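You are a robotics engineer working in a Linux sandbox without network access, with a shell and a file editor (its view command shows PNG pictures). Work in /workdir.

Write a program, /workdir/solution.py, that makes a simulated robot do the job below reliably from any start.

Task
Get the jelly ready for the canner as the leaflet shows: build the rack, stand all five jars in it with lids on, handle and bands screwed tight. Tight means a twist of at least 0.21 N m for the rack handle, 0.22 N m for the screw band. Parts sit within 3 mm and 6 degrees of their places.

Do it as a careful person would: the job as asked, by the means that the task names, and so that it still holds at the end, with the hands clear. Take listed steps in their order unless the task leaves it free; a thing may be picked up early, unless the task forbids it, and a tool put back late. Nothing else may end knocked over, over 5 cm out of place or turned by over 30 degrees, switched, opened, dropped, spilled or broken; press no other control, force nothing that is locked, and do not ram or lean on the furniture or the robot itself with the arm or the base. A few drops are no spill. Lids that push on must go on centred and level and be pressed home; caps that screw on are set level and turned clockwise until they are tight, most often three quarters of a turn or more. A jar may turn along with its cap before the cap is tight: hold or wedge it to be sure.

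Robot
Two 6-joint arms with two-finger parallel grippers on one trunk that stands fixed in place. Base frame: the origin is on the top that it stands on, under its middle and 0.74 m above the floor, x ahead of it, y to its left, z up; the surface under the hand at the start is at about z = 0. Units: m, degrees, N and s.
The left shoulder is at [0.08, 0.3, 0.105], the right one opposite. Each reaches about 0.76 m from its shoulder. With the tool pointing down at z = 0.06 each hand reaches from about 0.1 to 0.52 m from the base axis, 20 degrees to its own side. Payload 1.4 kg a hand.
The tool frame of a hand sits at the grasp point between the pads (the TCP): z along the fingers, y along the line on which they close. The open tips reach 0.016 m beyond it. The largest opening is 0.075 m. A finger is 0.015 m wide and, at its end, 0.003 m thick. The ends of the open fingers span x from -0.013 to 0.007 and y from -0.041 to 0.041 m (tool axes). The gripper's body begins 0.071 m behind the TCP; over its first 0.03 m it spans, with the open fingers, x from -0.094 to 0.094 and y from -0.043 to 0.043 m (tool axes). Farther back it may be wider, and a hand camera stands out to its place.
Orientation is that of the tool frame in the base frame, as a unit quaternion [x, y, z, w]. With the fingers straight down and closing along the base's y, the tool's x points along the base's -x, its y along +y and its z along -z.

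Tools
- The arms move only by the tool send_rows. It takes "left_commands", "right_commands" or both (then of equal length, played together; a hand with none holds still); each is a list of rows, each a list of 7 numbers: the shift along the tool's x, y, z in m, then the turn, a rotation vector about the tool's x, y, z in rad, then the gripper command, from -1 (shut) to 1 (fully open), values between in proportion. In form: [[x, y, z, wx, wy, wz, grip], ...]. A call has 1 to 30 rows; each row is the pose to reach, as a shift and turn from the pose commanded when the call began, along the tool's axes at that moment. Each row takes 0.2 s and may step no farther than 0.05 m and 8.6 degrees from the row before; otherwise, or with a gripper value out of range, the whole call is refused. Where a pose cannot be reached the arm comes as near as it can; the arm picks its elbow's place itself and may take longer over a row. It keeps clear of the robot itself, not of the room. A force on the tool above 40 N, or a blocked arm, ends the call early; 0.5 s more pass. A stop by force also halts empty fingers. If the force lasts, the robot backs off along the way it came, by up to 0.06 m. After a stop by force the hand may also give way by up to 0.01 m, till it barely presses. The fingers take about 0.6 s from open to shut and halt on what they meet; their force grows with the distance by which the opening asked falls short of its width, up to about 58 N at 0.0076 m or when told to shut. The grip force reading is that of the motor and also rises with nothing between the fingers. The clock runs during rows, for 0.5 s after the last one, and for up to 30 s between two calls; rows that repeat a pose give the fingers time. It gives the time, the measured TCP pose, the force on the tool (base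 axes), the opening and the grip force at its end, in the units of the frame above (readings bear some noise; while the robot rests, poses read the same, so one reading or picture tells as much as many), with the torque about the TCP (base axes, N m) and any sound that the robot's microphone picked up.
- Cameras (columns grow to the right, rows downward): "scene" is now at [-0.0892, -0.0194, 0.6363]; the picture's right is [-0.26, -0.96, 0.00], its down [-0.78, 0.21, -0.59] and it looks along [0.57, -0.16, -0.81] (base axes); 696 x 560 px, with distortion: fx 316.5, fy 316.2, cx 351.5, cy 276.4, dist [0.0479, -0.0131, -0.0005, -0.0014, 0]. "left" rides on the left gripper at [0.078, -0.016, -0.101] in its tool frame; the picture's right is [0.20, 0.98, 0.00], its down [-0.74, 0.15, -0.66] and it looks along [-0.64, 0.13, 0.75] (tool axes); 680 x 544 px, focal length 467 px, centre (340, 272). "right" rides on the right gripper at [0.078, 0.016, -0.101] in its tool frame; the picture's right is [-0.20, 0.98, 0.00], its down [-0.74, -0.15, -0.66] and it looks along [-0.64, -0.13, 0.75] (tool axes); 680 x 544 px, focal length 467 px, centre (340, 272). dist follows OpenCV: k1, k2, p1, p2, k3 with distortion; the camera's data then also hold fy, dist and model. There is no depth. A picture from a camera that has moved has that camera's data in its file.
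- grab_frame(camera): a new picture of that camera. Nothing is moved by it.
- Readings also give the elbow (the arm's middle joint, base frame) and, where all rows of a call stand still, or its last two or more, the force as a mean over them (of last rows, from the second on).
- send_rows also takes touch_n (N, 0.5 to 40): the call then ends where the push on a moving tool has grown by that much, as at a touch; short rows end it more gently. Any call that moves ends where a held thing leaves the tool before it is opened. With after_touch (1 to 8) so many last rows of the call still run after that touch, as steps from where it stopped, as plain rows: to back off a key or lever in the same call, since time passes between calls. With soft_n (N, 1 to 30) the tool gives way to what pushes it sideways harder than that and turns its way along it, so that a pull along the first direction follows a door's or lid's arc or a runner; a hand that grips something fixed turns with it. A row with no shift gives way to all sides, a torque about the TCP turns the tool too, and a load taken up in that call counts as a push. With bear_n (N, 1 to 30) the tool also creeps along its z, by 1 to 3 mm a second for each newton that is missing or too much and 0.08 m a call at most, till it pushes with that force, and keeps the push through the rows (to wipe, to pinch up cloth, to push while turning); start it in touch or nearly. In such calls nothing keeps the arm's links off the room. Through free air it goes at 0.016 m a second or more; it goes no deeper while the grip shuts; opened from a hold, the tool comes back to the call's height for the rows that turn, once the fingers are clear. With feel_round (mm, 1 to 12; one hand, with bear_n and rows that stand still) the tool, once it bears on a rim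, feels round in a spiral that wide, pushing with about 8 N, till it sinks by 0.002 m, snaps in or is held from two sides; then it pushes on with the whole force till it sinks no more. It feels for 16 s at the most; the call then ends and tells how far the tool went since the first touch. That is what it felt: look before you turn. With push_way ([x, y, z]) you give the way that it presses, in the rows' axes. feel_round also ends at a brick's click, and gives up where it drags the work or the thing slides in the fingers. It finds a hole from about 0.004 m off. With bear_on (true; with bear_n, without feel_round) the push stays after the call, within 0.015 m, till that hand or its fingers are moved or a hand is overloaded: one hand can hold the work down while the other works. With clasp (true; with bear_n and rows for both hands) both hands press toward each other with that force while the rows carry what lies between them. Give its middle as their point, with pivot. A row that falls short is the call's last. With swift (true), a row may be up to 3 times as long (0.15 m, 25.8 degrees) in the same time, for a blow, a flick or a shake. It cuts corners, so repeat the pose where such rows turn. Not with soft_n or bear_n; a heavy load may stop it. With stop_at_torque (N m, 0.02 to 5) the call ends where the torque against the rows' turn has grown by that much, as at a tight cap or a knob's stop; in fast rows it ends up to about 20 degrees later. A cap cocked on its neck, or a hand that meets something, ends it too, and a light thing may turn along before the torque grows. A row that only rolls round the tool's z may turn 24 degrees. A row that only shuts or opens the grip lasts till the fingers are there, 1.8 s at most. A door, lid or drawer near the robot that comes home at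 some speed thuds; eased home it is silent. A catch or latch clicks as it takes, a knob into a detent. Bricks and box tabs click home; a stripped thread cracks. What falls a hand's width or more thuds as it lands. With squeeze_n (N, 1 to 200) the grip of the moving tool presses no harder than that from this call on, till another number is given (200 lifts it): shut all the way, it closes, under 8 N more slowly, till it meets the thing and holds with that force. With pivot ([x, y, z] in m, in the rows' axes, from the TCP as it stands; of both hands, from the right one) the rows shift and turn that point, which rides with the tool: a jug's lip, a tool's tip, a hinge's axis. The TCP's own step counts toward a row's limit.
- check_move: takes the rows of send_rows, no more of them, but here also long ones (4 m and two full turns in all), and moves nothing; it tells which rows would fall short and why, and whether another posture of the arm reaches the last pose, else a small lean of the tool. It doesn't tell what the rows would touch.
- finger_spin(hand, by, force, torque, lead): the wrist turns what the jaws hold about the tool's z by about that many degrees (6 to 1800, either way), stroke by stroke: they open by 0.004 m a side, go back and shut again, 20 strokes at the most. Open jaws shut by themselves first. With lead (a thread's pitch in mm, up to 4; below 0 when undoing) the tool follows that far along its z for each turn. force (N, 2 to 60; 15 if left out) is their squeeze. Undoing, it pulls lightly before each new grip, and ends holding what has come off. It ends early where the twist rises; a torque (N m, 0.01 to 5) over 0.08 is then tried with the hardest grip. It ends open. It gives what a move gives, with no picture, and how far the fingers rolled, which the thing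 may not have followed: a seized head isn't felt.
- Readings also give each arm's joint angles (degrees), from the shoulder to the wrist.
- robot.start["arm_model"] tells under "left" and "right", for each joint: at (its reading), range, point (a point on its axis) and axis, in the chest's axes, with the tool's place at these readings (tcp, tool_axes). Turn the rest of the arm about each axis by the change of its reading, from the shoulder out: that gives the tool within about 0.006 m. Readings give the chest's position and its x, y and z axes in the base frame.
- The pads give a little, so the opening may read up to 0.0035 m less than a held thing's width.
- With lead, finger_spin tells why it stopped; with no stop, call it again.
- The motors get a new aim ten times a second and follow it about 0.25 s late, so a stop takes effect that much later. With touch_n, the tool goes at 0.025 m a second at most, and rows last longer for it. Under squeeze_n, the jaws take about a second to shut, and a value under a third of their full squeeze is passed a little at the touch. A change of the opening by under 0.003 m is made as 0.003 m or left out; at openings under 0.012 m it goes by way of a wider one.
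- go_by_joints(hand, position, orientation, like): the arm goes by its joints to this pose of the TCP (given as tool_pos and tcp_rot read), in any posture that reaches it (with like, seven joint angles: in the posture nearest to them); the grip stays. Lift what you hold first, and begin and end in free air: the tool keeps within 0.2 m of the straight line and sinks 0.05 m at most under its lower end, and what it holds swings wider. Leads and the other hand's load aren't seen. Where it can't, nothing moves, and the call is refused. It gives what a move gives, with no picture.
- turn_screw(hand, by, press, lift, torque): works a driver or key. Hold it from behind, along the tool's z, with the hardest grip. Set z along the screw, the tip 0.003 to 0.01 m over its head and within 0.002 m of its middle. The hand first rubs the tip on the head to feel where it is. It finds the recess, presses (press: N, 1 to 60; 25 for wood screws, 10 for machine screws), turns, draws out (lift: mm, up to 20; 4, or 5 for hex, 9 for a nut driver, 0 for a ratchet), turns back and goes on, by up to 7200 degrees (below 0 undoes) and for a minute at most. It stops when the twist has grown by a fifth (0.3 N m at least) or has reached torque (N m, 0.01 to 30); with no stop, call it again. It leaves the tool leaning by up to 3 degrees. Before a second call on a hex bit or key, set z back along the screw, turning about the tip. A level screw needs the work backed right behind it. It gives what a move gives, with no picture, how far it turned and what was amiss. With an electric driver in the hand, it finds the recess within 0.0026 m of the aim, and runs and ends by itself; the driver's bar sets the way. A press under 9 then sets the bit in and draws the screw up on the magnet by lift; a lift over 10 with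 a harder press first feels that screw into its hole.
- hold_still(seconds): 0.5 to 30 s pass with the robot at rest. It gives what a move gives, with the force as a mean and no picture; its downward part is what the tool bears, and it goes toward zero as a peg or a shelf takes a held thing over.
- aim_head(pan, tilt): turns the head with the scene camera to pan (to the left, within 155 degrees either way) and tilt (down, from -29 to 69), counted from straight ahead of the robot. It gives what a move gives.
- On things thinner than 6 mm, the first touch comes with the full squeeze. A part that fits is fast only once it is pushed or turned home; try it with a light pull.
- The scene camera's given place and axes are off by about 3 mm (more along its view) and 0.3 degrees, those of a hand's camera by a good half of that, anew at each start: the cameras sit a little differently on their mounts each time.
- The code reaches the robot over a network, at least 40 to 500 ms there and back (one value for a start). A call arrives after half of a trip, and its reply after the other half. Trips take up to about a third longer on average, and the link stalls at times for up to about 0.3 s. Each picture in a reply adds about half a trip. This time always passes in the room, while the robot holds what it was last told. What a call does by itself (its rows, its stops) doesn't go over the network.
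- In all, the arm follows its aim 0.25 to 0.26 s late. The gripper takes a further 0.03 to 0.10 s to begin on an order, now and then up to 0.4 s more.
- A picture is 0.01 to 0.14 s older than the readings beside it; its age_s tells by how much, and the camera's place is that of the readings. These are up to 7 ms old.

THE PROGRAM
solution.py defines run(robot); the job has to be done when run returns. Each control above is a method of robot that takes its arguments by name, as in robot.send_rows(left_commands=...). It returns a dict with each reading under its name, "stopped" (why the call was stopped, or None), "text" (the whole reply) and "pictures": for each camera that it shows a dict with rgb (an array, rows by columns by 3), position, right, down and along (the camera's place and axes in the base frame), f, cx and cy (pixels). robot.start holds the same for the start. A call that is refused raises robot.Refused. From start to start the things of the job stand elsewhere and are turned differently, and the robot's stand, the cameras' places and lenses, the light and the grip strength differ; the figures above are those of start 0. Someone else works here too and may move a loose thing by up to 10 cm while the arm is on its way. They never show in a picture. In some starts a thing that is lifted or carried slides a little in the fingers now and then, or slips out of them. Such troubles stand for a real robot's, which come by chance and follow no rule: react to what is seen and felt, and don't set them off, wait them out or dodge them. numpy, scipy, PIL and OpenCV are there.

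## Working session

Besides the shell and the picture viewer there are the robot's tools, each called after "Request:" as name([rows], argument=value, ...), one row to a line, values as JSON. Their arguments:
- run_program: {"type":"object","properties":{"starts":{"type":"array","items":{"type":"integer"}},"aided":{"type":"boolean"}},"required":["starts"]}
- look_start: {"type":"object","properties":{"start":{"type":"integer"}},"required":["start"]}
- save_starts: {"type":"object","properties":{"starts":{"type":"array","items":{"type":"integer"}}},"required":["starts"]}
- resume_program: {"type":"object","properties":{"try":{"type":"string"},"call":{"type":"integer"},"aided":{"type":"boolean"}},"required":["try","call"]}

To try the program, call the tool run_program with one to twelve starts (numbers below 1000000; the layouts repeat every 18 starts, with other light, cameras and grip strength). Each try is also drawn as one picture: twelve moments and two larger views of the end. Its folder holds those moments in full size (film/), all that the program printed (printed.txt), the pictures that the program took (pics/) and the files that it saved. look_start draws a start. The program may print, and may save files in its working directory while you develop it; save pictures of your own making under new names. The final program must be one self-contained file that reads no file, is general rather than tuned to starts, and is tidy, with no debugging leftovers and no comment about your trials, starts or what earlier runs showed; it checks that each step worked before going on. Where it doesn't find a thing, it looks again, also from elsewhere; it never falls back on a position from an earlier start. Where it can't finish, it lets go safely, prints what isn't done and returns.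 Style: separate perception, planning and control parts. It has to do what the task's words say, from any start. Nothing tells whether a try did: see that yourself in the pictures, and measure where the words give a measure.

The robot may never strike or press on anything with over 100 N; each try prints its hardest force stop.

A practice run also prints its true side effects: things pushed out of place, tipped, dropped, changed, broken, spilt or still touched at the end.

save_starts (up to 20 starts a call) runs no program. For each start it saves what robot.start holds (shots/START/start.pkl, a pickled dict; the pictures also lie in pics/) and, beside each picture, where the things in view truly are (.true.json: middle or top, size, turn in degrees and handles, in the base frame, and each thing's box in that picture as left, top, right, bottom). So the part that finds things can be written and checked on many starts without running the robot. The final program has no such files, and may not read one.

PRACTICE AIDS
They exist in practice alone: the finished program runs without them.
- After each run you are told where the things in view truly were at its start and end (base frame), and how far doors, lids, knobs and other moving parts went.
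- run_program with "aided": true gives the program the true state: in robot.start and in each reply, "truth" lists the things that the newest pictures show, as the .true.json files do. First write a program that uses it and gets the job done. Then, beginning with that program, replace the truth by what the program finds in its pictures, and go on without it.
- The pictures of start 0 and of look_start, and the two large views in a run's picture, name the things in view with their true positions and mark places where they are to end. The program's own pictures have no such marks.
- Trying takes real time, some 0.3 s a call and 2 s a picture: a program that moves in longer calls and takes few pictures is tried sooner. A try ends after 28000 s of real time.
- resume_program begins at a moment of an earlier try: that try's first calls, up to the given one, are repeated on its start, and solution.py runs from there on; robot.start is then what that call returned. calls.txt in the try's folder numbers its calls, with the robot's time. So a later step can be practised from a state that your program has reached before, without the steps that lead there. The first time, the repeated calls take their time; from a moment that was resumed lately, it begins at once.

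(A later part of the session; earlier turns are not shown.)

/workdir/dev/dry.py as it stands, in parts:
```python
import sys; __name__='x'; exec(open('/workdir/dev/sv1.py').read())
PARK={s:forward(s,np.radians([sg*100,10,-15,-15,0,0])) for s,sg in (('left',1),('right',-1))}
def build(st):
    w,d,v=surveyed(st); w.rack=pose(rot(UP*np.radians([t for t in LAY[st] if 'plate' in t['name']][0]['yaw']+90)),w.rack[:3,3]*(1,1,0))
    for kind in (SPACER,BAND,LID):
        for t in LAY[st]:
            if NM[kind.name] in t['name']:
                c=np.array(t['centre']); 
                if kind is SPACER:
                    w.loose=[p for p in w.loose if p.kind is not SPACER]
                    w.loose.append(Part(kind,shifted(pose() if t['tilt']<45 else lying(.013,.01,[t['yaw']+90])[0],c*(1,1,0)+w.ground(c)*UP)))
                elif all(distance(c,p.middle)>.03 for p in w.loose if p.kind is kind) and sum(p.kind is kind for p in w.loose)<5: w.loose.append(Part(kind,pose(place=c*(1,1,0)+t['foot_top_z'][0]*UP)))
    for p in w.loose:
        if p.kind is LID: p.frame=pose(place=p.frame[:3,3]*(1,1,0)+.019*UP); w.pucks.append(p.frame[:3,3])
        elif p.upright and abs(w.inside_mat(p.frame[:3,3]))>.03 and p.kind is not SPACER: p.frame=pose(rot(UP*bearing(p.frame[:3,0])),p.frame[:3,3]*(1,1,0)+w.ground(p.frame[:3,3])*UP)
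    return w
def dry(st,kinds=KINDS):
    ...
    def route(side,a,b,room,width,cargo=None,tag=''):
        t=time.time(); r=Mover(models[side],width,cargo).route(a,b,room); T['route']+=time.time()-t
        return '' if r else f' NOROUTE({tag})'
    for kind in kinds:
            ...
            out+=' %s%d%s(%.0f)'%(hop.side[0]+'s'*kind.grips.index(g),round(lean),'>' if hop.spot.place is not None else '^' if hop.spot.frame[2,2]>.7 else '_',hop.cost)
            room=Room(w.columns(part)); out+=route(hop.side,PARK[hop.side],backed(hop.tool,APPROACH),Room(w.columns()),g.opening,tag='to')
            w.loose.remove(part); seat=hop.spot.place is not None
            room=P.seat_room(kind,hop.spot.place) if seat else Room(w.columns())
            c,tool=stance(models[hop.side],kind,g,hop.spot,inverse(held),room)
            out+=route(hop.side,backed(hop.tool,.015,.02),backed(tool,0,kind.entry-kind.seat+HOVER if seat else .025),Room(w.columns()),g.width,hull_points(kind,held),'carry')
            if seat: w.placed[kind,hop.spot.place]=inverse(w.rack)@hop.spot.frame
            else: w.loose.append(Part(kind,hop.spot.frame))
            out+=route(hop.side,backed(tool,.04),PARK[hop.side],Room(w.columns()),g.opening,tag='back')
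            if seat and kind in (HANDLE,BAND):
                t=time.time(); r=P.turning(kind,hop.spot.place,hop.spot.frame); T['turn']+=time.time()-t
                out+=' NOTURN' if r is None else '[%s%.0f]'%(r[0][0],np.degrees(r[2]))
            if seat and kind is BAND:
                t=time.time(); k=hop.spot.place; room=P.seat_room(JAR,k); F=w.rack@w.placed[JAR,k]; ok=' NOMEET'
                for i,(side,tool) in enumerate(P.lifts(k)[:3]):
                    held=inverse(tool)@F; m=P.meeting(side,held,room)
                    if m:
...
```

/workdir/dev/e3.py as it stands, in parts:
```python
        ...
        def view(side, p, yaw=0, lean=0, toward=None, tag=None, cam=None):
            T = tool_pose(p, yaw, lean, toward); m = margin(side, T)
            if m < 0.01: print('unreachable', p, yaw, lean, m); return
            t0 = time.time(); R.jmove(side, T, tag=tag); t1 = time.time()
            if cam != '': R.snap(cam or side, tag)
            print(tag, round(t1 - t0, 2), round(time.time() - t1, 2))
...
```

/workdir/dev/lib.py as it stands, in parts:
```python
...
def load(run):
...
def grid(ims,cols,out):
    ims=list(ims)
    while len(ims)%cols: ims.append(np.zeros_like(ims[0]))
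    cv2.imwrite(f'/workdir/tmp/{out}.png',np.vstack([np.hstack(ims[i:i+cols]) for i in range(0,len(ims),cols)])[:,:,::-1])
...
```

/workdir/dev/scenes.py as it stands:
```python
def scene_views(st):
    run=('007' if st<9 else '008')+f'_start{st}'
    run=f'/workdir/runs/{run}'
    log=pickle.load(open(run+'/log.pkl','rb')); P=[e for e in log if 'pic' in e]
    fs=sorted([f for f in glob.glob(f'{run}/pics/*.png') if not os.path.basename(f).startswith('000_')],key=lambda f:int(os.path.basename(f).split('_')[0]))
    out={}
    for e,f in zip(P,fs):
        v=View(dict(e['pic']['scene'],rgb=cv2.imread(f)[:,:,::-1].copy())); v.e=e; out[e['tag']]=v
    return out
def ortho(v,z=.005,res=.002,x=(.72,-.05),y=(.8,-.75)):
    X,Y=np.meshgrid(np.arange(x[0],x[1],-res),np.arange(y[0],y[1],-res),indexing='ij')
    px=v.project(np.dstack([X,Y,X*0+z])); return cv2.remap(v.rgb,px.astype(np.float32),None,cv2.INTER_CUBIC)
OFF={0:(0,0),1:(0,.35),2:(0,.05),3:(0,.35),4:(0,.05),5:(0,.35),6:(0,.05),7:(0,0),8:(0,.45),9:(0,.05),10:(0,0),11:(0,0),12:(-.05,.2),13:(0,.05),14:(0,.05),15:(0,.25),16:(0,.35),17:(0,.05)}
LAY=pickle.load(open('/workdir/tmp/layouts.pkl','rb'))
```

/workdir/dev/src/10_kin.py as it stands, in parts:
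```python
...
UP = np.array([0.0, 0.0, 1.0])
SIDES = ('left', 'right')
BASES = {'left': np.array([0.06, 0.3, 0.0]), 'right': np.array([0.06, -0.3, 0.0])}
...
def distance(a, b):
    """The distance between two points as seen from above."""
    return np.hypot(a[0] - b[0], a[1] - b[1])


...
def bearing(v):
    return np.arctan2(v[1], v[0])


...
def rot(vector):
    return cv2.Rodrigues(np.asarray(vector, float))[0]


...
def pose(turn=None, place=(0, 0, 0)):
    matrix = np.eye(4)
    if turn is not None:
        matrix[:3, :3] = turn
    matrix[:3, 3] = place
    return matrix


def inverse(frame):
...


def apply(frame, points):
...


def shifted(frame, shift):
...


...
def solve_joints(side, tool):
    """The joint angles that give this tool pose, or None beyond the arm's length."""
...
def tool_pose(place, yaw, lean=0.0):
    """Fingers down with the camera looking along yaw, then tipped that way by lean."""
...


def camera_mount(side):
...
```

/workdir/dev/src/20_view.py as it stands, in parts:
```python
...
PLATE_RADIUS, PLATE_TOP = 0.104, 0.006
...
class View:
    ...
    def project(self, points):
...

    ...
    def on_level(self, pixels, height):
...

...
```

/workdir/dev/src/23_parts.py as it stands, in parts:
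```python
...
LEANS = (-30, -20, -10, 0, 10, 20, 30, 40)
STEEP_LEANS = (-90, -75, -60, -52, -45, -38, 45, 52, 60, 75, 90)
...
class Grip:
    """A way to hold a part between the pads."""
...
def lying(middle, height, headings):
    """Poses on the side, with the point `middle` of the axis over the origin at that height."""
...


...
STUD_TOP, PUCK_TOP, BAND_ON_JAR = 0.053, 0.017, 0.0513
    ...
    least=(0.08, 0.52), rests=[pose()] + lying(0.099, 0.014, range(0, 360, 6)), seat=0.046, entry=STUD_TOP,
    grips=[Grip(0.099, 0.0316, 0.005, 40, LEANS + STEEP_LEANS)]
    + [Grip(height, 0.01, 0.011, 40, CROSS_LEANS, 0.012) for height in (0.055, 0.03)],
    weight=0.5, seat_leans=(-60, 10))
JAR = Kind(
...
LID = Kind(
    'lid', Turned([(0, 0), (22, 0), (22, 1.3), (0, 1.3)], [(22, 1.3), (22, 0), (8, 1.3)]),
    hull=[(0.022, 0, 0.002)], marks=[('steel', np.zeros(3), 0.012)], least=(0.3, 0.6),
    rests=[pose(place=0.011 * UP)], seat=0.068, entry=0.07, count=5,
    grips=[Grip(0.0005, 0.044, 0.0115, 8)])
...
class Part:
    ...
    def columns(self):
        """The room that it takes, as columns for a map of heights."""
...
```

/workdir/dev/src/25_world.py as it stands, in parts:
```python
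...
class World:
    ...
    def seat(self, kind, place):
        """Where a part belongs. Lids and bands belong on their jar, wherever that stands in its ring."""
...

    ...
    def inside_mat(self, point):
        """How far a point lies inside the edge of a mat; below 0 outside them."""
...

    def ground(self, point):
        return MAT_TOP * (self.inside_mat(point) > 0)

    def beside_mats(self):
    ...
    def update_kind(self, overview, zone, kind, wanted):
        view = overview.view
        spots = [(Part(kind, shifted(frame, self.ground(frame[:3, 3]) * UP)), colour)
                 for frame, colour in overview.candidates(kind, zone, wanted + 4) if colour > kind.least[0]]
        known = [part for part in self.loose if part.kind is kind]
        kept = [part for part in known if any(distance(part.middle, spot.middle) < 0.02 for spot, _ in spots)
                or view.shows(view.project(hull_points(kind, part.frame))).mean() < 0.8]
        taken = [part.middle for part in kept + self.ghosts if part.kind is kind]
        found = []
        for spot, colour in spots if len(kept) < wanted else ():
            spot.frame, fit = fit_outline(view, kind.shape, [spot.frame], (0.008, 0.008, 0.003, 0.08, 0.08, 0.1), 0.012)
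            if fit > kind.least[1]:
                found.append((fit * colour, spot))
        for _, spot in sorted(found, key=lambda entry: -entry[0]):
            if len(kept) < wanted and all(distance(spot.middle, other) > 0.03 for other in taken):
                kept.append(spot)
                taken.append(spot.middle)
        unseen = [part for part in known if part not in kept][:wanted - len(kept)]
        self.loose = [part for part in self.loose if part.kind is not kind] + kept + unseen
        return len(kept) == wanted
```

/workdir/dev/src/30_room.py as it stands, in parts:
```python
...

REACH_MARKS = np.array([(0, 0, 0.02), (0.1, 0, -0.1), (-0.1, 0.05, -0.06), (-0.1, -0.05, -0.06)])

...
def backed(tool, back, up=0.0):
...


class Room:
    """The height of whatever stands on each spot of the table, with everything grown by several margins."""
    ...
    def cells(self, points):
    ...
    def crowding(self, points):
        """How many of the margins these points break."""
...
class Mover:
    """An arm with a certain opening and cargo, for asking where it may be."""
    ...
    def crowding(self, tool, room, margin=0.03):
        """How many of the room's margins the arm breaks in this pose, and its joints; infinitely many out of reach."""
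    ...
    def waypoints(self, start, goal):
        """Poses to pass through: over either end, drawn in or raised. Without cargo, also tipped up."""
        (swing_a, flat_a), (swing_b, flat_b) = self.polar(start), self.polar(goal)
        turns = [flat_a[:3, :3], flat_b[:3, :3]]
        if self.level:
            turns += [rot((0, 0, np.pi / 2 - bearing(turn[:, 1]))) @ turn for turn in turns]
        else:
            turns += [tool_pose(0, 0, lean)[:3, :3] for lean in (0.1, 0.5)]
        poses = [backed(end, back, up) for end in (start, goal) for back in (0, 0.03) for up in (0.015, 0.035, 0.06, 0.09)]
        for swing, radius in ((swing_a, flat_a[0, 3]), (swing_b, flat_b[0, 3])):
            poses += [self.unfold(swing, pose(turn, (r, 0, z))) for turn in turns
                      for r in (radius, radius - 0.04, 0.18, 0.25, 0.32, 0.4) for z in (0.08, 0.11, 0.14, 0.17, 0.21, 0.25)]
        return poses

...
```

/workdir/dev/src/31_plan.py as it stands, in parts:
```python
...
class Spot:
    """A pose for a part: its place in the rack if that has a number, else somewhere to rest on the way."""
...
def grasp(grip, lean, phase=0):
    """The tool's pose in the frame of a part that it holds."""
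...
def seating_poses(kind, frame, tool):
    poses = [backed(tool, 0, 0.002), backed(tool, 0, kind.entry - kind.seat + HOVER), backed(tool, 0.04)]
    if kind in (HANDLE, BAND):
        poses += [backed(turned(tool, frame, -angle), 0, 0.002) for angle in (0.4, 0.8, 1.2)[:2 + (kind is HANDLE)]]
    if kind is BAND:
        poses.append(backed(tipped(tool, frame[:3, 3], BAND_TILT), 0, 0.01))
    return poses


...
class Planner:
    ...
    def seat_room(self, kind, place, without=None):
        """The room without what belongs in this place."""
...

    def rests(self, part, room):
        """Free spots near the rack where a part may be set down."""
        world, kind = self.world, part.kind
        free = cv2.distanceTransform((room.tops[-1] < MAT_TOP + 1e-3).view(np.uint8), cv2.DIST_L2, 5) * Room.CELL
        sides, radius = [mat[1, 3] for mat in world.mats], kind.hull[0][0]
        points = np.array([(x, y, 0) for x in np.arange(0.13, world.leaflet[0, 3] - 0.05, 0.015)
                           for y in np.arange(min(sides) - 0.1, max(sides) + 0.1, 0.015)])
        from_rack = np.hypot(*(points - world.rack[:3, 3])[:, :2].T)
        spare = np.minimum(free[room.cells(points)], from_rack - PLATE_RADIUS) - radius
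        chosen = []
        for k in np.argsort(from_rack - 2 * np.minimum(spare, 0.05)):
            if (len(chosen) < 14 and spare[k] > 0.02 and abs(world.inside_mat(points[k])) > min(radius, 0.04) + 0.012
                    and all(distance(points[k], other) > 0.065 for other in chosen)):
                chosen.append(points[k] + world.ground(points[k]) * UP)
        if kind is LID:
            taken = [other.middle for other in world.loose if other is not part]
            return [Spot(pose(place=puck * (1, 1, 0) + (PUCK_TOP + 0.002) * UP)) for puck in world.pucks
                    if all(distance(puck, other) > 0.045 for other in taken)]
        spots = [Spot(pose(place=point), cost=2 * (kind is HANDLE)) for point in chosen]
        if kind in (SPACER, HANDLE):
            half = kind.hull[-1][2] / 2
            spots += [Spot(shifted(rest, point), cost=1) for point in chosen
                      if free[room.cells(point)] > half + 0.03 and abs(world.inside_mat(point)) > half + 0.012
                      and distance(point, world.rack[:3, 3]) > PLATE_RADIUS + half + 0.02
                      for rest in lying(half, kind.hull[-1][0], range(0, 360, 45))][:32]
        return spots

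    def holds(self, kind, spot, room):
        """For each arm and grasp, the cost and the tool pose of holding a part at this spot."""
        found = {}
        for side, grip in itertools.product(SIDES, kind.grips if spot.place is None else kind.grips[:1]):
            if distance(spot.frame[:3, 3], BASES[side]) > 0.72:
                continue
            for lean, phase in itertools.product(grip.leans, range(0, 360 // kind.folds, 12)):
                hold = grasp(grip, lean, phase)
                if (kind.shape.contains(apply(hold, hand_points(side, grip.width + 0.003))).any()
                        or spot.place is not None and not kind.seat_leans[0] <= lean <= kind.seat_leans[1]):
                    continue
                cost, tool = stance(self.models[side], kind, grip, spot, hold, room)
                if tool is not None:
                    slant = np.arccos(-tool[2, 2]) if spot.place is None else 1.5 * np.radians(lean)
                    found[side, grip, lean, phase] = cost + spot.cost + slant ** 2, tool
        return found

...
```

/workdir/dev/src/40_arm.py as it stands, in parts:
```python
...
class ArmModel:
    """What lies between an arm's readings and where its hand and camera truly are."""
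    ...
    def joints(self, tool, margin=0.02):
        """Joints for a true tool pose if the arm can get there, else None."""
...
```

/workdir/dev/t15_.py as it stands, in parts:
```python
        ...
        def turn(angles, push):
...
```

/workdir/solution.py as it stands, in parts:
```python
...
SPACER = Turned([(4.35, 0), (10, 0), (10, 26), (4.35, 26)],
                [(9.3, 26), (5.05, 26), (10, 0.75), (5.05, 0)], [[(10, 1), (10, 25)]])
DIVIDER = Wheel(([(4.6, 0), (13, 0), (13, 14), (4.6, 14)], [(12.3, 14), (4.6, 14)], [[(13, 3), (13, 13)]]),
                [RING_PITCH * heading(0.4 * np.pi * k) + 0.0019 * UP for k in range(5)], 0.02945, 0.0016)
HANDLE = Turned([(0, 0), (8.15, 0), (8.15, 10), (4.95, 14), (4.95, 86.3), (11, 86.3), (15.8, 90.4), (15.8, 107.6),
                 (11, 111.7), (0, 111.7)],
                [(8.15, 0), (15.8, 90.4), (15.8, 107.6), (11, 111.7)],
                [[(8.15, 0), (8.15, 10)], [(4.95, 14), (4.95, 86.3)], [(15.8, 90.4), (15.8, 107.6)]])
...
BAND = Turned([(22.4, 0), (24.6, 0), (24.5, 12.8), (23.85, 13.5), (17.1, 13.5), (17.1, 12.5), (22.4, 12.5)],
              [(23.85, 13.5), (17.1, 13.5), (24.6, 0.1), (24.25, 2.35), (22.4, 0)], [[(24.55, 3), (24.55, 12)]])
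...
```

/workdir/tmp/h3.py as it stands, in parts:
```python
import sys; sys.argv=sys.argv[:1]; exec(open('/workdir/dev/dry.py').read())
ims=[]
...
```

```bash
cd /workdir; cat > tmp/h1.py <<'E'
import sys; sys.argv=sys.argv[:1]; exec(open('/workdir/dev/dry.py').read())
def fmt(h,kind): return {(k[0][0],kind.grips.index(k[1]),k[2]):round(float(v[0]),1) for k,v in h.items()}
for st in (9,12,17):
    w=build(st); models={s:ArmModel(s,camera_mount(s)) for s in SIDES}; P=Planner(w,models)
    w.loose=[p for p in w.loose if p.kind not in (SPACER,DIVIDER)]; w.placed[DIVIDER,0]=pose(place=.032*UP)
    part=[p for p in w.loose if p.kind is HANDLE][0]; kind=HANDLE
    print(st,part.frame.round(3)[:3,2:].T,w.rack[:3,3],w.leaflet[:3,3])
    room=Room(w.columns(part))
    print(fmt(P.holds(kind,Spot(part.frame),room),kind))
    print(fmt(P.holds(kind,Spot(w.seat(kind,0),0),P.seat_room(kind,0,part)),kind))
for st in (12,14,5,7,15,17):
    w=build(st); P=Planner(w,models); print(st,w.rack[:3,3])
    for part in w.loose:
        if part.kind is BAND: print('  ',part.frame[:3,3],part.frame[:2,2],min(distance(part.middle,t['centre']) for t in LAY[st] if 'band' in t['name']).round(3),fmt(P.holds(BAND,Spot(part.frame),Room(w.columns(part))),BAND))
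E
python3 tmp/h1.py
```

```text
9 [[ 0.947  0.322  0.011]
 [ 0.282 -0.584  0.013]] [ 0.304 -0.15   0.   ] [ 0.537 -0.138 -0.   ]
{('r', 1, -90): 4.8, ('r', 1, 75): 2.9, ('r', 1, 90): 1.1, ('r', 1, 105): 3.0, ('r', 1, 120): 7.9, ('r', 2, -90): 8.9, ('r', 2, 75): 2.9, ('r', 2, 90): 2.9, ('r', 2, 105): 7.5, ('r', 2, 120): 8.2}
{('r', 0, 10): 0.1}
12 [[-0.766  0.642  0.028]
 [ 0.46  -0.445  0.013]] [ 0.297  0.02  -0.   ] [ 0.482  0.044 -0.   ]
{('r', 0, -90): 7.0, ('r', 0, -75): 7.1, ('r', 0, -52): 7.5, ('r', 0, -45): 7.7, ('r', 0, -38): 8.0, ('r', 1, -75): 2.8, ('r', 1, -60): 1.0, ('r', 2, -75): 8.3, ('r', 2, -60): 3.4}
{}
17 [[ 0.933  0.358 -0.024]
 [ 0.566 -0.493  0.016]] [ 0.341 -0.127 -0.   ] [ 0.528 -0.1   -0.   ]
{('r', 1, 105): 1.5, ('r', 1, 120): 0.8, ('r', 2, 105): 1.2, ('r', 2, 120): 0.5}
{('r', 0, 10): 0.1}
12 [ 0.297  0.02  -0.   ]
   [ 0.185 -0.178  0.008] [0. 0.] 0.087 {('l', 0, -30): 1.8, ('l', 0, -20): 1.6, ('l', 0, -10): 1.2, ('l', 0, 20): 0.8, ('l', 0, 30): 1.0, ('l', 0, 40): 1.2, ('r', 0, -30): 1.0, ('r', 0, -20): 0.8, ('r', 0, -10): 0.0, ('r', 0, 0): 0.0, ('r', 0, 10): 0.0, ('r', 0, 20): 0.9, ('r', 0, 30): 1.1, ('r', 0, 40): 1.5}
   [0.18  0.195 0.008] [ 0.003 -0.007] 0.002 {('l', 0, -30): 1.0, ('l', 0, -20): 0.8, ('l', 0, -10): 0.0, ('l', 0, 0): 0.0, ('l', 0, 10): 0.1, ('l', 0, 20): 0.9, ('l', 0, 30): 1.2, ('l', 0, 40): 1.9, ('r', 0, -30): 2.0, ('r', 0, -20): 1.6, ('r', 0, -10): 1.4, ('r', 0, 20): 0.8, ('r', 0, 30): 1.0, ('r', 0, 40): 1.2}
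   [ 0.099 -0.152  0.   ] [0. 0.] 0.004 {('l', 0, -30): 4.7, ('l', 0, -20): 1.4, ('l', 0, -10): 1.3, ('l', 0, 0): 1.1, ('l', 0, 10): 0.7, ('l', 0, 20): 0.8, ('l', 0, 30): 1.0, ('l', 0, 40): 1.2, ('r', 0, -30): 1.0, ('r', 0, -20): 0.8, ('r', 0, -10): 0.0, ('r', 0, 0): 0.0, ('r', 0, 10): 0.1, ('r', 0, 20): 0.9, ('r', 0, 30): 1.2, ('r', 0, 40): 2.0}
   [0.154 0.279 0.   ] [-0.025 -0.007] 0.001 {}
   [ 0.174 -0.374  0.008] [-0.004 -0.002] 0.232 {('r', 0, -30): 1.0, ('r', 0, -20): 0.9, ('r', 0, -10): 0.1, ('r', 0, 0): 0.1, ('r', 0, 10): 0.1, ('r', 0, 20): 1.0, ('r', 0, 30): 1.7}
14 [ 0.356 -0.121 -0.   ]
   [0.203 0.098 0.   ] [-0.029 -0.015] 0.004 {('l', 0, -20): 8.0, ('l', 0, -10): 7.2, ('l', 0, 0): 7.2, ('l', 0, 10): 7.3, ('l', 0, 20): 7.5, ('l', 0, 30): 3.3, ('l', 0, 40): 8.0, ('r', 0, -10): 7.3, ('r', 0, 0): 7.3, ('r', 0, 10): 7.4, ('r', 0, 20): 4.4, ('r', 0, 30): 3.4, ('r', 0, 40): 8.5}
   [ 0.255 -0.298  0.008] [ 0.023 -0.034] 0.402 {('r', 0, -30): 1.1, ('r', 0, -20): 0.9, ('r', 0, -10): 0.7, ('r', 0, 0): 0.0, ('r', 0, 10): 0.2, ('r', 0, 20): 0.8, ('r', 0, 30): 1.1, ('r', 0, 40): 1.5}
   [0.088 0.14  0.   ] [0. 0.] 0.003 {('l', 0, -30): 1.0, ('l', 0, -20): 0.8, ('l', 0, -10): 0.0, ('l', 0, 0): 0.0, ('l', 0, 10): 0.1, ('l', 0, 20): 0.9, ('l', 0, 30): 1.2, ('l', 0, 40): 1.9, ('r', 0, -30): 1.6, ('r', 0, -20): 1.4, ('r', 0, -10): 0.5, ('r', 0, 0): 0.2, ('r', 0, 10): 2.5, ('r', 0, 20): 0.8, ('r', 0, 30): 1.0, ('r', 0, 40): 1.2}
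   [ 0.174 -0.307  0.   ] [0. 0.] 0.408 {('l', 0, 40): 7.5, ('r', 0, -30): 2.8, ('r', 0, -20): 0.8, ('r', 0, -10): 0.8, ('r', 0, 0): 0.8, ('r', 0, 10): 2.6, ('r', 0, 20): 7.7}
   [ 0.214 -0.488  0.001] [-0.007  0.001] 0.588 {}
5 [0.357 0.16  0.   ]
   [ 0.23  -0.146  0.008] [-0.003  0.003] 0.004 {('l', 0, -30): 1.7, ('l', 0, -20): 1.5, ('l', 0, -10): 0.7, ('l', 0, 0): 0.9, ('l', 0, 10): 0.0, ('l', 0, 20): 0.8, ('l', 0, 30): 1.0, ('l', 0, 40): 1.2, ('r', 0, -30): 1.1, ('r', 0, -20): 0.8, ('r', 0, -10): 0.0, ('r', 0, 0): 0.0, ('r', 0, 10): 0.0, ('r', 0, 20): 0.8, ('r', 0, 30): 1.0, ('r', 0, 40): 1.2}
   [ 0.145 -0.198  0.   ] [0. 0.] 0.103 {('l', 0, -30): 3.7, ('l', 0, -20): 1.6, ('l', 0, -10): 4.3, ('l', 0, 20): 0.9, ('l', 0, 30): 1.0, ('l', 0, 40): 1.2, ('r', 0, -30): 1.0, ('r', 0, -20): 0.8, ('r', 0, -10): 0.0, ('r', 0, 0): 0.0, ('r', 0, 10): 0.1, ('r', 0, 20): 1.2, ('r', 0, 30): 1.8}
   [ 0.133 -0.066  0.   ] [0. 0.] 0.124 {('l', 0, -30): 1.5, ('l', 0, -20): 1.1, ('l', 0, -10): 0.2, ('l', 0, 0): 0.0, ('l', 0, 10): 0.0, ('l', 0, 20): 0.8, ('l', 0, 30): 1.0, ('l', 0, 40): 1.2, ('r', 0, -30): 1.1, ('r', 0, -20): 0.8, ('r', 0, -10): 0.0, ('r', 0, 0): 0.0, ('r', 0, 10): 0.0, ('r', 0, 20): 0.8, ('r', 0, 30): 1.0, ('r', 0, 40): 1.2}
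   [0.242 0.335 0.001] [-0.008 -0.012] 0.005 {}
   [0.061 0.549 0.   ] [0. 0.] 0.0 {('l', 0, -30): 1.1, ('l', 0, -20): 0.8, ('l', 0, -10): 0.0, ('l', 0, 0): 0.0, ('l', 0, 10): 0.0, ('l', 0, 20): 0.8, ('l', 0, 30): 1.0, ('l', 0, 40): 1.2}
7 [ 0.309 -0.183  0.   ]
   [0.154 0.153 0.   ] [0. 0.] 0.005 {('l', 0, -30): 1.0, ('l', 0, -20): 0.8, ('l', 0, -10): 0.0, ('l', 0, 0): 0.0, ('l', 0, 10): 0.1, ('l', 0, 20): 0.9, ('l', 0, 30): 1.1, ('l', 0, 40): 1.6, ('r', 0, -30): 1.8, ('r', 0, -20): 1.5, ('r', 0, -10): 0.7, ('r', 0, 0): 0.5, ('r', 0, 10): 0.0, ('r', 0, 20): 0.8, ('r', 0, 30): 1.0, ('r', 0, 40): 1.2}
   [0.214 0.024 0.   ] [-0.009 -0.004] 0.009 {}
   [ 0.272 -0.399  0.008] [0. 0.] 0.127 {('r', 0, -30): 1.1, ('r', 0, -20): 0.8, ('r', 0, -10): 0.0, ('r', 0, 0): 0.0, ('r', 0, 10): 0.0, ('r', 0, 20): 0.8, ('r', 0, 30): 1.0, ('r', 0, 40): 1.2}
   [ 0.145 -0.412  0.   ] [0. 0.] 0.0 {('r', 0, -30): 1.0, ('r', 0, -20): 0.8, ('r', 0, -10): 0.0, ('r', 0, 0): 0.0, ('r', 0, 10): 0.2, ('r', 0, 20): 1.0, ('r', 0, 30): 1.6, ('r', 0, 40): 2.1}
15 [ 0.32  0.05 -0.  ]
   [ 0.243 -0.228  0.008] [0. 0.] 0.464 {('l', 0, -30): 2.7, ('l', 0, 30): 1.0, ('l', 0, 40): 1.2, ('r', 0, -30): 1.0, ('r', 0, -20): 0.8, ('r', 0, -10): 0.0, ('r', 0, 0): 0.0, ('r', 0, 10): 0.0, ('r', 0, 20): 0.8, ('r', 0, 30): 1.1, ('r', 0, 40): 1.3}
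   [ 0.159 -0.184  0.   ] [0. 0.] 0.424 {('l', 0, -30): 2.2, ('l', 0, -20): 1.6, ('l', 0, -10): 1.5, ('l', 0, 20): 0.8, ('l', 0, 30): 1.0, ('l', 0, 40): 1.2, ('r', 0, -30): 1.0, ('r', 0, -20): 0.8, ('r', 0, -10): 0.0, ('r', 0, 0): 0.0, ('r', 0, 10): 0.1, ('r', 0, 20): 0.9, ('r', 0, 30): 1.3, ('r', 0, 40): 1.9}
   [0.206 0.371 0.001] [0.012 0.011] 0.005 {}
   [0.214 0.233 0.008] [-0.005 -0.001] 0.004 {('l', 0, -30): 0.7, ('l', 0, -20): 0.1, ('l', 0, -10): 0.0, ('l', 0, 0): 0.0, ('l', 0, 10): 0.1, ('l', 0, 20): 0.2, ('l', 0, 30): 0.9, ('l', 0, 40): 1.4, ('r', 0, 30): 0.3, ('r', 0, 40): 0.7}
   [ 0.157 -0.333  0.   ] [0. 0.] 0.572 {('r', 0, -30): 1.0, ('r', 0, -20): 0.9, ('r', 0, -10): 2.6, ('r', 0, 0): 0.8}
17 [ 0.341 -0.127 -0.   ]
   [0.215 0.027 0.   ] [-0.027 -0.017] 0.007 {('l', 0, -30): 3.1, ('l', 0, -20): 1.0, ('l', 0, -10): 0.9, ('l', 0, 0): 0.9, ('l', 0, 10): 1.0, ('l', 0, 20): 1.1, ('l', 0, 30): 1.4, ('l', 0, 40): 1.7, ('r', 0, -10): 7.1, ('r', 0, 0): 0.7, ('r', 0, 10): 0.7, ('r', 0, 20): 0.8, ('r', 0, 30): 1.0, ('r', 0, 40): 1.2}
   [0.187 0.173 0.   ] [0.021 0.017] 0.006 {('l', 0, -30): 3.4, ('l', 0, -20): 2.7, ('l', 0, -10): 7.1, ('l', 0, 0): 2.6, ('l', 0, 10): 2.7, ('l', 0, 20): 2.8, ('l', 0, 30): 3.1, ('l', 0, 40): 3.5, ('r', 0, -10): 8.2, ('r', 0, 20): 7.5, ('r', 0, 30): 3.2}
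   [ 0.161 -0.291  0.   ] [0. 0.] 0.157 {('r', 0, -30): 1.0, ('r', 0, -20): 0.8, ('r', 0, -10): 0.8, ('r', 0, 0): 0.8}
   [ 0.181 -0.44   0.   ] [-0.009  0.011] 0.01 {('r', 0, -30): 1.7, ('r', 0, -20): 0.9, ('r', 0, -10): 0.8, ('r', 0, 0): 0.8, ('r', 0, 10): 0.9, ('r', 0, 20): 1.1, ('r', 0, 30): 1.4, ('r', 0, 40): 1.7}
   [ 0.202 -0.517  0.   ] [-0.001  0.003] 0.074 {}
```

```bash
cd /workdir; cat > tmp/h4.py <<'E'
exec(open('/workdir/dev/lib.py').read())
m=ArmModel('right',camera_mount('right'))
for lean in (0,5,10,14,17,20,25,30):
    out=[]
    for r in (.22,.26,.3,.34,.37,.4,.43,.46):
        zs=[z for z in np.arange(.05,.3,.002) if m.joints(tool_pose(BASES['right']+(r,0,z),0,np.radians(lean)),.04) is not None]
        out.append(round(1e3*max(zs)) if zs else 0)
    s=''
    for d in (.005,-.005):
        hold=grasp(Grip(.099,.03,d),lean); P=apply(inverse(hold@camera_mount('right')),[(0,0,0),(0,0,-.008),(.008,0,0),(-.008,0,0)]); s+=str((P[:,:2]/P[:,2:]*467+(340,272)).round()[:,1])
    print(lean,out,s)
exec(open('/workdir/dev/scenes.py').read())
for st in range(18):
    c=[t for t in LAY[st] if 'plate' in t['name']][0]['centre']; print(st,[round(distance(c,BASES[s]),3) for s in SIDES],end='; ')
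E
python3 tmp/h4.py
```

```text
0 [170, 166, 158, 142, 126, 102, 72, 0] [103.  96. 120.  85.][112. 105. 130.  94.]
5 [186, 188, 182, 168, 154, 134, 108, 64] [ 84.  76. 101.  66.][ 92.  84. 110.  74.]
10 [206, 208, 204, 194, 182, 166, 142, 106] [64. 55. 82. 46.][72. 63. 91. 53.]
14 [220, 224, 222, 214, 204, 188, 168, 134] [48. 38. 66. 29.][56. 45. 75. 36.]
17 [232, 238, 236, 230, 220, 206, 186, 154] [36. 25. 55. 17.][44. 32. 62. 23.]
20 [244, 250, 250, 244, 236, 222, 204, 174] [24. 12. 42.  4.][31. 18. 50. 10.]
25 [266, 272, 274, 270, 262, 250, 234, 202] [  3. -11.  22. -17.][  9.  -6.  29. -12.]
30 [286, 296, 298, 294, 288, 278, 258, 230] [-18. -35.   1. -40.][-13. -30.   7. -35.]
0 [np.float64(0.559), np.float64(0.284)]; 1 [np.float64(0.335), np.float64(0.571)]; 2 [np.float64(0.514), np.float64(0.333)]; 3 [np.float64(0.328), np.float64(0.579)]; 4 [np.float64(0.524), np.float64(0.34)]; 5 [np.float64(0.328), np.float64(0.551)]; 6 [np.float64(0.55), np.float64(0.361)]; 7 [np.float64(0.538), np.float64(0.271)]; 8 [np.float64(0.288), np.float64(0.626)]; 9 [np.float64(0.511), np.float64(0.286)]; 10 [np.float64(0.562), np.float64(0.351)]; 11 [np.float64(0.546), np.float64(0.318)]; 12 [np.float64(0.369), np.float64(0.4)]; 13 [np.float64(0.519), np.float64(0.336)]; 14 [np.float64(0.511), np.float64(0.344)]; 15 [np.float64(0.359), np.float64(0.441)]; 16 [np.float64(0.318), np.float64(0.552)]; 17 [np.float64(0.519), np.float64(0.336)]; 
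```

```bash
cd /workdir; cat > tmp/sub.py <<'E'
def sub(f,a,b,n=1):
    p='/workdir/dev/src/'+f if not f.startswith('/') else f; s=open(p).read(); assert s.count(a)>=1,(f,a); open(p,'w').write(s.replace(a,b) if n==0 else s.replace(a,b,n))
def between(f,a,b,new):
    p='/workdir/dev/src/'+f if not f.startswith('/') else f; s=open(p).read(); i=s.index(a); j=s.index(b,i+1) if b else len(s); open(p,'w').write(s[:i]+new+s[j:])
E
python3 - <<'E'
exec(open('/workdir/tmp/sub.py').read())
sub('23_parts.py',"Grip(0.099, 0.0316, 0.005, 40, LEANS + STEEP_LEANS)","Grip(0.099, 0.0316, 0.003, 40, (15,) + LEANS + STEEP_LEANS)")
sub('23_parts.py',"seat_leans=(-60, 10)","seat_leans=(-60, 20)")
between('31_plan.py','    def rests(','    def holds(','''    def free_points(self, room, radius, count):
        """Level spots near the rack that have free space of this radius and more round them."""
        world, sides = self.world, [mat[1, 3] for mat in self.world.mats]
        free = cv2.distanceTransform((room.tops[-1] < MAT_TOP + 1e-3).view(np.uint8), cv2.DIST_L2, 5) * Room.CELL
        points = np.array([(x, y, 0) for x in np.arange(0.13, world.leaflet[0, 3] - 0.05, 0.015)
                           for y in np.arange(min(sides) - 0.1, max(sides) + 0.1, 0.015)])
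        from_rack = np.hypot(*(points - world.rack[:3, 3])[:, :2].T)
        spare = np.minimum(free[room.cells(points)], from_rack - PLATE_RADIUS) - radius
        chosen = []
        for k in np.argsort(from_rack - 2 * np.minimum(spare, 0.05)):
            if (len(chosen) < count and spare[k] > 0.02 and abs(world.inside_mat(points[k])) > min(radius, 0.045) + 0.012
                    and all(distance(points[k], other) > 0.065 for other in chosen)):
                chosen.append(points[k] + world.ground(points[k]) * UP)
        return chosen

    def rests(self, part, room):
        """Spots where a part may be set down on its way. A lid can only be taken up again from a puck."""
        kind = part.kind
        if kind is LID:
            taken = [other.middle for other in self.world.loose if other is not part]
            return [Spot(pose(place=puck * (1, 1, 0) + (PUCK_TOP + 0.002) * UP)) for puck in self.world.pucks
                    if all(distance(puck, other) > 0.045 for other in taken)]
        spots = [Spot(pose(place=point), cost=2 * (kind is HANDLE)) for point in self.free_points(room, kind.hull[0][0], 14)]
        if kind in (SPACER, HANDLE):
            half = kind.hull[-1][2] / 2
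            spots += [Spot(shifted(rest, point), cost=1) for point in self.free_points(room, half + 0.01, 5)
                      for rest in lying(half, kind.hull[-1][0], range(0, 360, 45))]
        return spots

''')
sub('31_plan.py',"backed(tool, 0.04)]","backed(tool, 0.035)]")
sub('25_world.py','''    def ground(self, point):
        return MAT_TOP * (self.inside_mat(point) > 0)
''','''    def ground(self, point, radius=0.0):
        """The height of what a thing of this radius stands on."""
        return MAT_TOP * (self.inside_mat(point) > -radius)
''')
sub('25_world.py','''            if fit > kind.least[1]:
''','''            if fit > kind.least[1]:
                if spot.upright and kind is not HANDLE:
                    height = kind.rests[0][2, 3] + self.ground(spot.middle, 0.8 * min(kind.hull[0][0], 0.03))
                    spot.frame = pose(rot(UP * bearing(spot.frame[:3, 0])), view.on_level(view.project(spot.frame[:3, 3]), height))
''')
sub('/workdir/dev/dry.py',"t['foot_top_z'][0]*UP","w.ground(c,.02)*UP")
sub('/workdir/dev/dry.py',"backed(tool,.04)","backed(tool,.035)")
sub('/workdir/dev/dry.py',"        return '' if r else","        if not r: pickle.dump((side,a,b,room,width,cargo),open(f'/workdir/tmp/nr_{st}_{kind.name}_{tag}.pkl','wb'))\n        return '' if r else")
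E
sed -i "s/^import sys; __name__='x';/import sys; __name__='x'; sys.modules['x']=sys.modules['__main__'];/" dev/dry.py
(timeout 560 python3 dev/dry.py 0 2 4 6 8 10 12 14 16 > tmp/d0.txt 2>&1 & timeout 560 python3 dev/dry.py 1 3 5 7 9 11 13 15 17 > tmp/d1.txt 2>&1; wait); cat tmp/d0.txt tmp/d1.txt | sed 's/{0}//g; s/{.plan.*//'
```

```text
0  | S r10>(1) | D r0>(1) | H rs-60^(10) r10>(0)[r130] | J l40>(2) r40>(2) r40>(2) r40>(5) l10^(3) r0>(0) | L r0>(0) r10>(0) l30>(1) r30>(1) r30>(1) | B r0>(0)[r90] r-10>(0)[r60] r0>(1)[r90] r0>(1) NOROUTE(carry)[r90] r-10>(3)[r70] 
2  | S r0>(1) | D r0>(1) | H r20>(0)[r140] | J l-10>(1) l-10>(1) r40>(2) l10^(3) r0>(0) l10^(3) r0>(0) NOROUTE(carry) | L r10>(0) l-10>(1) r30>(1) l-10>(1) r40>(2) | B r0>(0)[r90] r0>(0)[r90] r10>(1)[r80] r-10>(2)[r60] 
4  | S r20>(1) | D r0>(1) | H rs-60^(10) r10>(0)[r140] | J l-10>(1) r40>(2) l40>(2) r30>(2) l10^(3) r0>(0) NOROUTE(carry) | L r10>(0) r30>(1) l30>(1) r-10>(1) l0^(3) r10>(0) | B r0>(0)[r80] r0>(1)[r70] r0>(2)[r90] r40>(4)[r90] 
6  | S l-38^(8) r0>(1) | D r0>(1) | H rs105_(14) r60^(9) r10>(0)[r130] | J l40>(2) r40>(2) l40>(2) l0^(3) r0>(0) l10^(4) r10>(1) | L r10>(0) r30>(1) l30>(1) l30>(1) r40>(2) | B r0>(0)[r90] r0>(0)[r90] r10>(1)[r80] r40>(3)[r90] 
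8  | S l0>(0) | D l10>(1) | H r20^(7) l10>(0)[l150] | J l10>(1) l10>(1) l40>(2) l-20>(2) l20>(3) | L l0>(0) l0>(0) l0>(0) l0>(1) l30>(1) | B l0>(0)[l90] l-10>(0)[l70] l0>(1)[l90] l0>(1)[l90] l40>(3)[l90] 
10  | S r0>(1) | D r0>(1) | H rs-90_(22) rs-60^(9) r10>(0)[r130] | J r40>(2) l40>(2) l40>(2) r-30>(2) NOROUTE(carry) l0^(3) r0>(0) NOROUTE(carry) | L r10>(0) r10>(0) l30>(1) r30>(1) r40>(2) | B r0>(0)[r80] r0>(0) NOROUTE(carry)[r80] r10>(1)[r80] r-10>(2)[l90] 
12  | S l30>(2) | D r0>(1) | H rs-60^(10) r15>(0)[l120] | J l0>(0) l0>(0) l0>(1) l10>(1) l-10>(1) | L l0>(0) l10>(0) l10>(0) l0>(1) l30>(1) | B l0>(0)[l90] r0>(0)[l80] r10>(1) NOROUTE(carry)[l80] r10>(1)[r70] l-10^(5) r0>(1)[l90] 
14  | S r0>(0) | D r0>(1) | H r30^(8) r10>(0)[r130] | J l-10>(1) r40>(2) l-20>(2) l10^(3) r0>(0) l20^(4) r0>(0) NOROUTE(carry) | L r10>(0) l30>(1) r30>(1) r40>(2) r40>(5) | B r0>(0)[r90] r0>(0)[r80] r10>(1)[r80] r0>(1)[r60] r-20>(4)[r90] 
16  | S l0>(1) | D l30>(2) | H rs-60^(12) l10>(0)[l140] | J l0>(0) l10>(1) l-10>(1) l-20>(2) l40>(2) | L l0>(0) l0>(0) l10>(0) l-10>(1) l30>(1) | B l0>(0)[l90] l0>(0)[l90] l0>(1)[r90] l10>(1)[l90] l40>(3)[l90] 
1  | S r-45^(7) l0>(1) | D l30>(2) | H rss105_(15) l75^(9) l10>(0)[l140] | J l0>(0) l10>(1) l-10>(1) l40>(2) l-10>(3) | L l0>(0) l10>(0) l10>(0) l-10>(1) l30>(1) | B l0>(0)[l90] l0>(0)[l80] l0>(1)[r80] l-20>(3)[l90] l40>(3)[l90] 
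3  | S l-90_(10) l-38^(5) l0>(1) | D l30>(2) | H r15^(7) l10>(0)[l140] | J l10>(0) l0>(0) l-10>(1) l40>(2) l-10>(3) | L l0>(0) l0>(0) l10>(0) l-10>(1) l30>(1) | B l0>(0)[l90] l0>(0)[l90] l10>(1)[l80] l0>(2)[r70] l40>(3)[l90] 
5  | S l20>(1) | D l30>(2) | H rs-60^(10) l10>(0)[l140] | J l0>(0) l10>(0) l10>(0) l40>(2) l0>(2) | L l0>(0) l10>(0) l10>(0) l-10>(1) l30>(1) | B l0>(0)[l90] l0>(1)[l70] l10>(1)[l90] l0>(1)[r90] l40>(3)[l90] 
7  | S r10>(1) | D r0>(1) | H r30^(8) r10>(0)[r140] | J r-20>(1) l40>(2) l40>(2) r40>(2) l10^(3) r0>(0) | L r10>(0) r10>(0) l30>(1) r30>(1) r40>(2) | B r0>(0)[r90] r-10>(0)[r90] r0>(1)[r70] r10>(1)[r90] 
9  | S r-45^(10) r0>(0) | D r0>(1) | H rs90_(15) r52^(9) r10>(0)[r130] | J l-10>(1) l-10>(1) r-20>(2) l-30>(4) l20^(3) r0>(0) | L r10>(0) r30>(1) l30>(1) r40>(2) l0^(3) r10>(0) | B r0>(0)[r90] r-10>(0)[r90] r-10>(1)[r90] r0>(1)[l80] 
11  | S r10>(1) | D r0>(1) | H rss105_(17) r75^(9) r10>(0)[r140] | J r40>(2) l40>(2) l40>(2) r40>(2) l0^(3) r0>(0) NOROUTE(carry) | L r0>(0) r10>(0) r30>(1) l30>(1) r40>(2) | B r0>(0)[r90] r0>(0)[r80] r10>(1)[r90] r0>(1)[l90] 
13  | S r20>(1) | D r0>(1) | H rs-60^(10) r10>(0)[r140] | J l-10>(1) r40>(2) l-20>(2) l10^(3) r0>(0) l20^(3) r0>(0) NOROUTE(carry) | L r10>(0) r30>(1) l-10>(1) r-20>(2) l0^(3) r10>(0) | B r0>(0)[r80] r0>(0)[r90] r10>(1)[r80] r0>(2)[l90] r40>(3)[r90] 
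15  | S l20>(1) | D r10>(1) | H r20>(0)[l130] | J l0>(0) l0>(0) l10>(1) l10>(1) l40>(2) | L l0>(0) l10>(0) NOROUTE(carry) l10>(0) l0>(1) l30>(1) | B l0>(0)[l60] l0>(0)[l80] l40>(3)[l90] r10>(3) NOROUTE(carry)[l80] r-10>(6)[l80] 
17  | S r30>(2) | D r0>(1) | H rss120_(15) r75^(9) r10>(0)[r140] | J l-10>(1) l-10>(1) r40>(2) l10^(3) r0>(0) NOROUTE(carry) l10^(3) r0>(0) | L r10>(0) l-10>(1) r30>(1) l-10>(1) r40>(2) | B r0>(0)[r90] r0>(0)[r80] r10>(2)[r90] r-10>(2)[l90] r0^(7) r40>(3)[r90] 
```

```bash
cd /workdir; cat > tmp/h5.py <<'E'
import sys; sys.argv=sys.argv[:1]; exec(open('/workdir/dev/dry.py').read())
ims=[]
for f in sorted(glob.glob('/workdir/tmp/nr_*')):
    side,a,b,room,width,cargo=pickle.load(open(f,'rb')); m=Mover(ArmModel(side,camera_mount(side)),width,cargo)
    t=time.time(); r=m.route(a,b,room)
    print(f[16:],side,a[:3,3],b[:3,3],np.degrees(solve_joints(side,a)).round(),np.degrees(solve_joints(side,b)).round(),m.crowding(a,room)[0],m.crowding(b,room)[0],r and len(r),round(time.time()-t,1))
    im=cv2.cvtColor(np.clip(room.tops[-1]*1500,0,255).astype(np.uint8),cv2.COLOR_GRAY2RGB)
    for T,c in ((a,(0,255,0)),(b,(255,0,0))):
        P=apply(T,m.points); P=P[P[:,2]<.17]; im[room.cells(P)]=c
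    ims.append(cv2.resize(im[200:700,250:560].transpose(1,0,2)[::-1,::-1],None,fx=.8,fy=.8))
grid(ims,3,'out')
E
python3 tmp/h5.py
```

```text
0_band_carry.pkl right [0.146 0.003 0.052] [ 0.369 -0.244  0.102] [ 74.  21.   7. -27.   0.   4.] [  9.  19.  -2. -17.   0.  11.] 0 0 None 3.1
10_band_carry.pkl right [ 0.228 -0.364  0.06 ] [ 0.41  -0.102  0.102] [-21.  -9.  38. -29.   0.  -1.] [ 35.  35. -25.  -9.   0. -62.] 0 0 None 2.5
10_jar_carry.pkl right [ 0.16  -0.066  0.098] [ 0.453 -0.167  0.115] [ 67.   6.  14. -20.   0.  -3.] [ 13.  38. -33.  -4.   0.  66.] 0 0 None 2.0
11_jar_carry.pkl right [ 0.145 -0.048  0.098] [ 0.411 -0.171  0.115] [ 71.   9.  12. -20.   0.   1.] [ 22.  34. -27.  -7.   0. -14.] 0 0 None 2.2
12_band_carry.pkl right [ 0.096 -0.155  0.052] [0.361 0.019 0.102] [ 74. -26.  51. -33.   4.  24.] [ 46.  40. -36. -14.   3.  16.] 0 0 None 4.1
13_jar_carry.pkl right [ 0.175 -0.09   0.098] [ 0.417 -0.132  0.115] [ 61.   3.  18. -21.   0.   1.] [ 21.  37. -32.  -5.   0.  41.] 0 0 None 2.1
14_jar_carry.pkl right [ 0.19  -0.047  0.098] [ 0.418 -0.144  0.115] [ 62.  13.   7. -19.   0.   2.] [ 18.  32. -24.  -8.   0.  60.] 0 0 None 2.7
15_band_carry.pkl right [ 0.156 -0.186  0.052] [0.382 0.03  0.102] [ 48. -27.  51. -33.   5.  27.] [ 45.  49. -51.  -6.   5.  31.] 0 0 None 2.8
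15_lid_carry.pkl left [0.318 0.272 0.066] [ 0.32  -0.014  0.098] [ -6.  -1.  28. -37.   1.   4.] [-51.  31. -20. -21.   1.   6.] 0 1 None 3.8
17_jar_carry.pkl right [ 0.19  -0.063  0.098] [ 0.407 -0.127  0.115] [ 61.  10.  10. -20.   0.   1.] [ 29.  37. -33.  -5.   0. -21.] 0 0 None 1.9
2_jar_carry.pkl right [ 0.175 -0.078  0.098] [ 0.41  -0.108  0.115] [ 62.   5.  15. -21.   0.   2.] [ 24.  37. -33.  -5.   0.  46.] 0 0 None 1.8
4_jar_carry.pkl right [ 0.13  -0.089  0.098] [ 0.42  -0.135  0.115] [ 71.  -1.  22. -21.   0.   1.] [ 21.  37. -33.  -5.   0.  41.] 0 0 None 1.8
```

View /workdir/tmp/out.png

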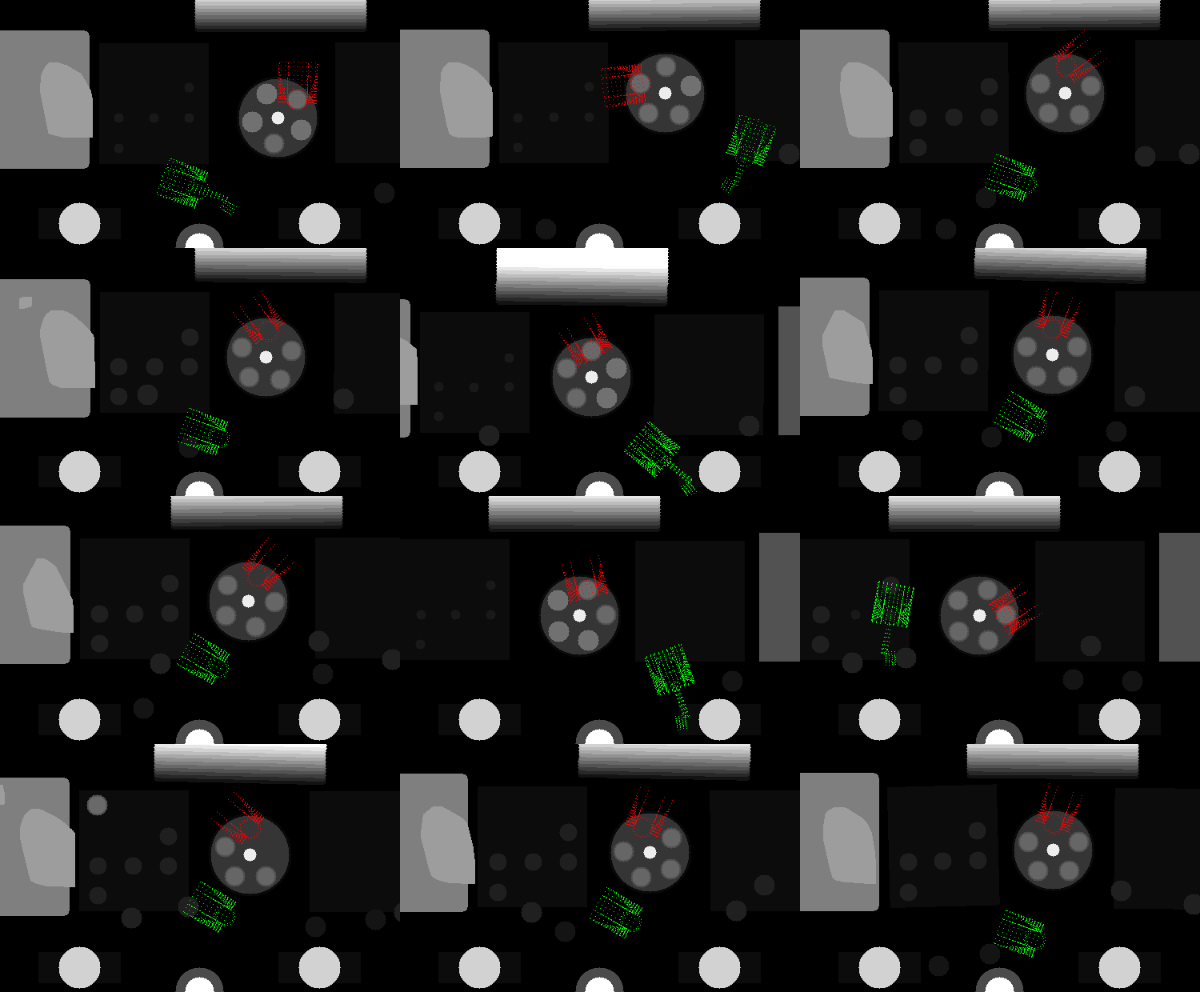

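```bash
cd /workdir; python3 - <<'E'
exec(open('/workdir/tmp/sub.py').read())
sub('30_room.py','''        """Poses to pass through: over either end, drawn in or raised. Without cargo, also tipped up."""''','''        """Poses to pass through: over either end, drawn in or raised. Tipped outward, a hand reaches higher."""''')
sub('30_room.py','''            turns += [rot((0, 0, np.pi / 2 - bearing(turn[:, 1]))) @ turn for turn in turns]
''','''            turns += [rot((0, 0, np.pi / 2 - bearing(turn[:, 1]))) @ turn for turn in turns]
            turns += [rot((0, -CARGO_TILT, 0)) @ turn for turn in turns[:3]]
''')
sub('30_room.py','''REACH_MARKS =''','''CARGO_TILT = 0.22
REACH_MARKS =''')
E
python3 tmp/h5.py | cut -c1-30,120-
```

```text
0_band_carry.pkl right [0.146   0.  11.] 0 0 2 0.3
10_band_carry.pkl right [ 0.22-9.   0. -62.] 0 0 2 4.1
10_jar_carry.pkl right [ 0.16 4.   0.  66.] 0 0 3 2.6
11_jar_carry.pkl right [ 0.1457.   0. -14.] 0 0 3 0.3
12_band_carry.pkl right [ 0.09   3.  16.] 0 0 4 1.9
13_jar_carry.pkl right [ 0.1755.   0.  41.] 0 0 3 2.8
14_jar_carry.pkl right [ 0.19 8.   0.  60.] 0 0 None 4.2
15_band_carry.pkl right [ 0.15   5.  31.] 0 0 3 1.8
15_lid_carry.pkl left [0.318 0 1.   6.] 0 1 None 4.1
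17_jar_carry.pkl right [ 0.19 5.   0. -21.] 0 0 3 0.6
2_jar_carry.pkl right [ 0.175 .   0.  46.] 0 0 3 1.2
4_jar_carry.pkl right [ 0.13  .   0.  41.] 0 0 3 2.6
```

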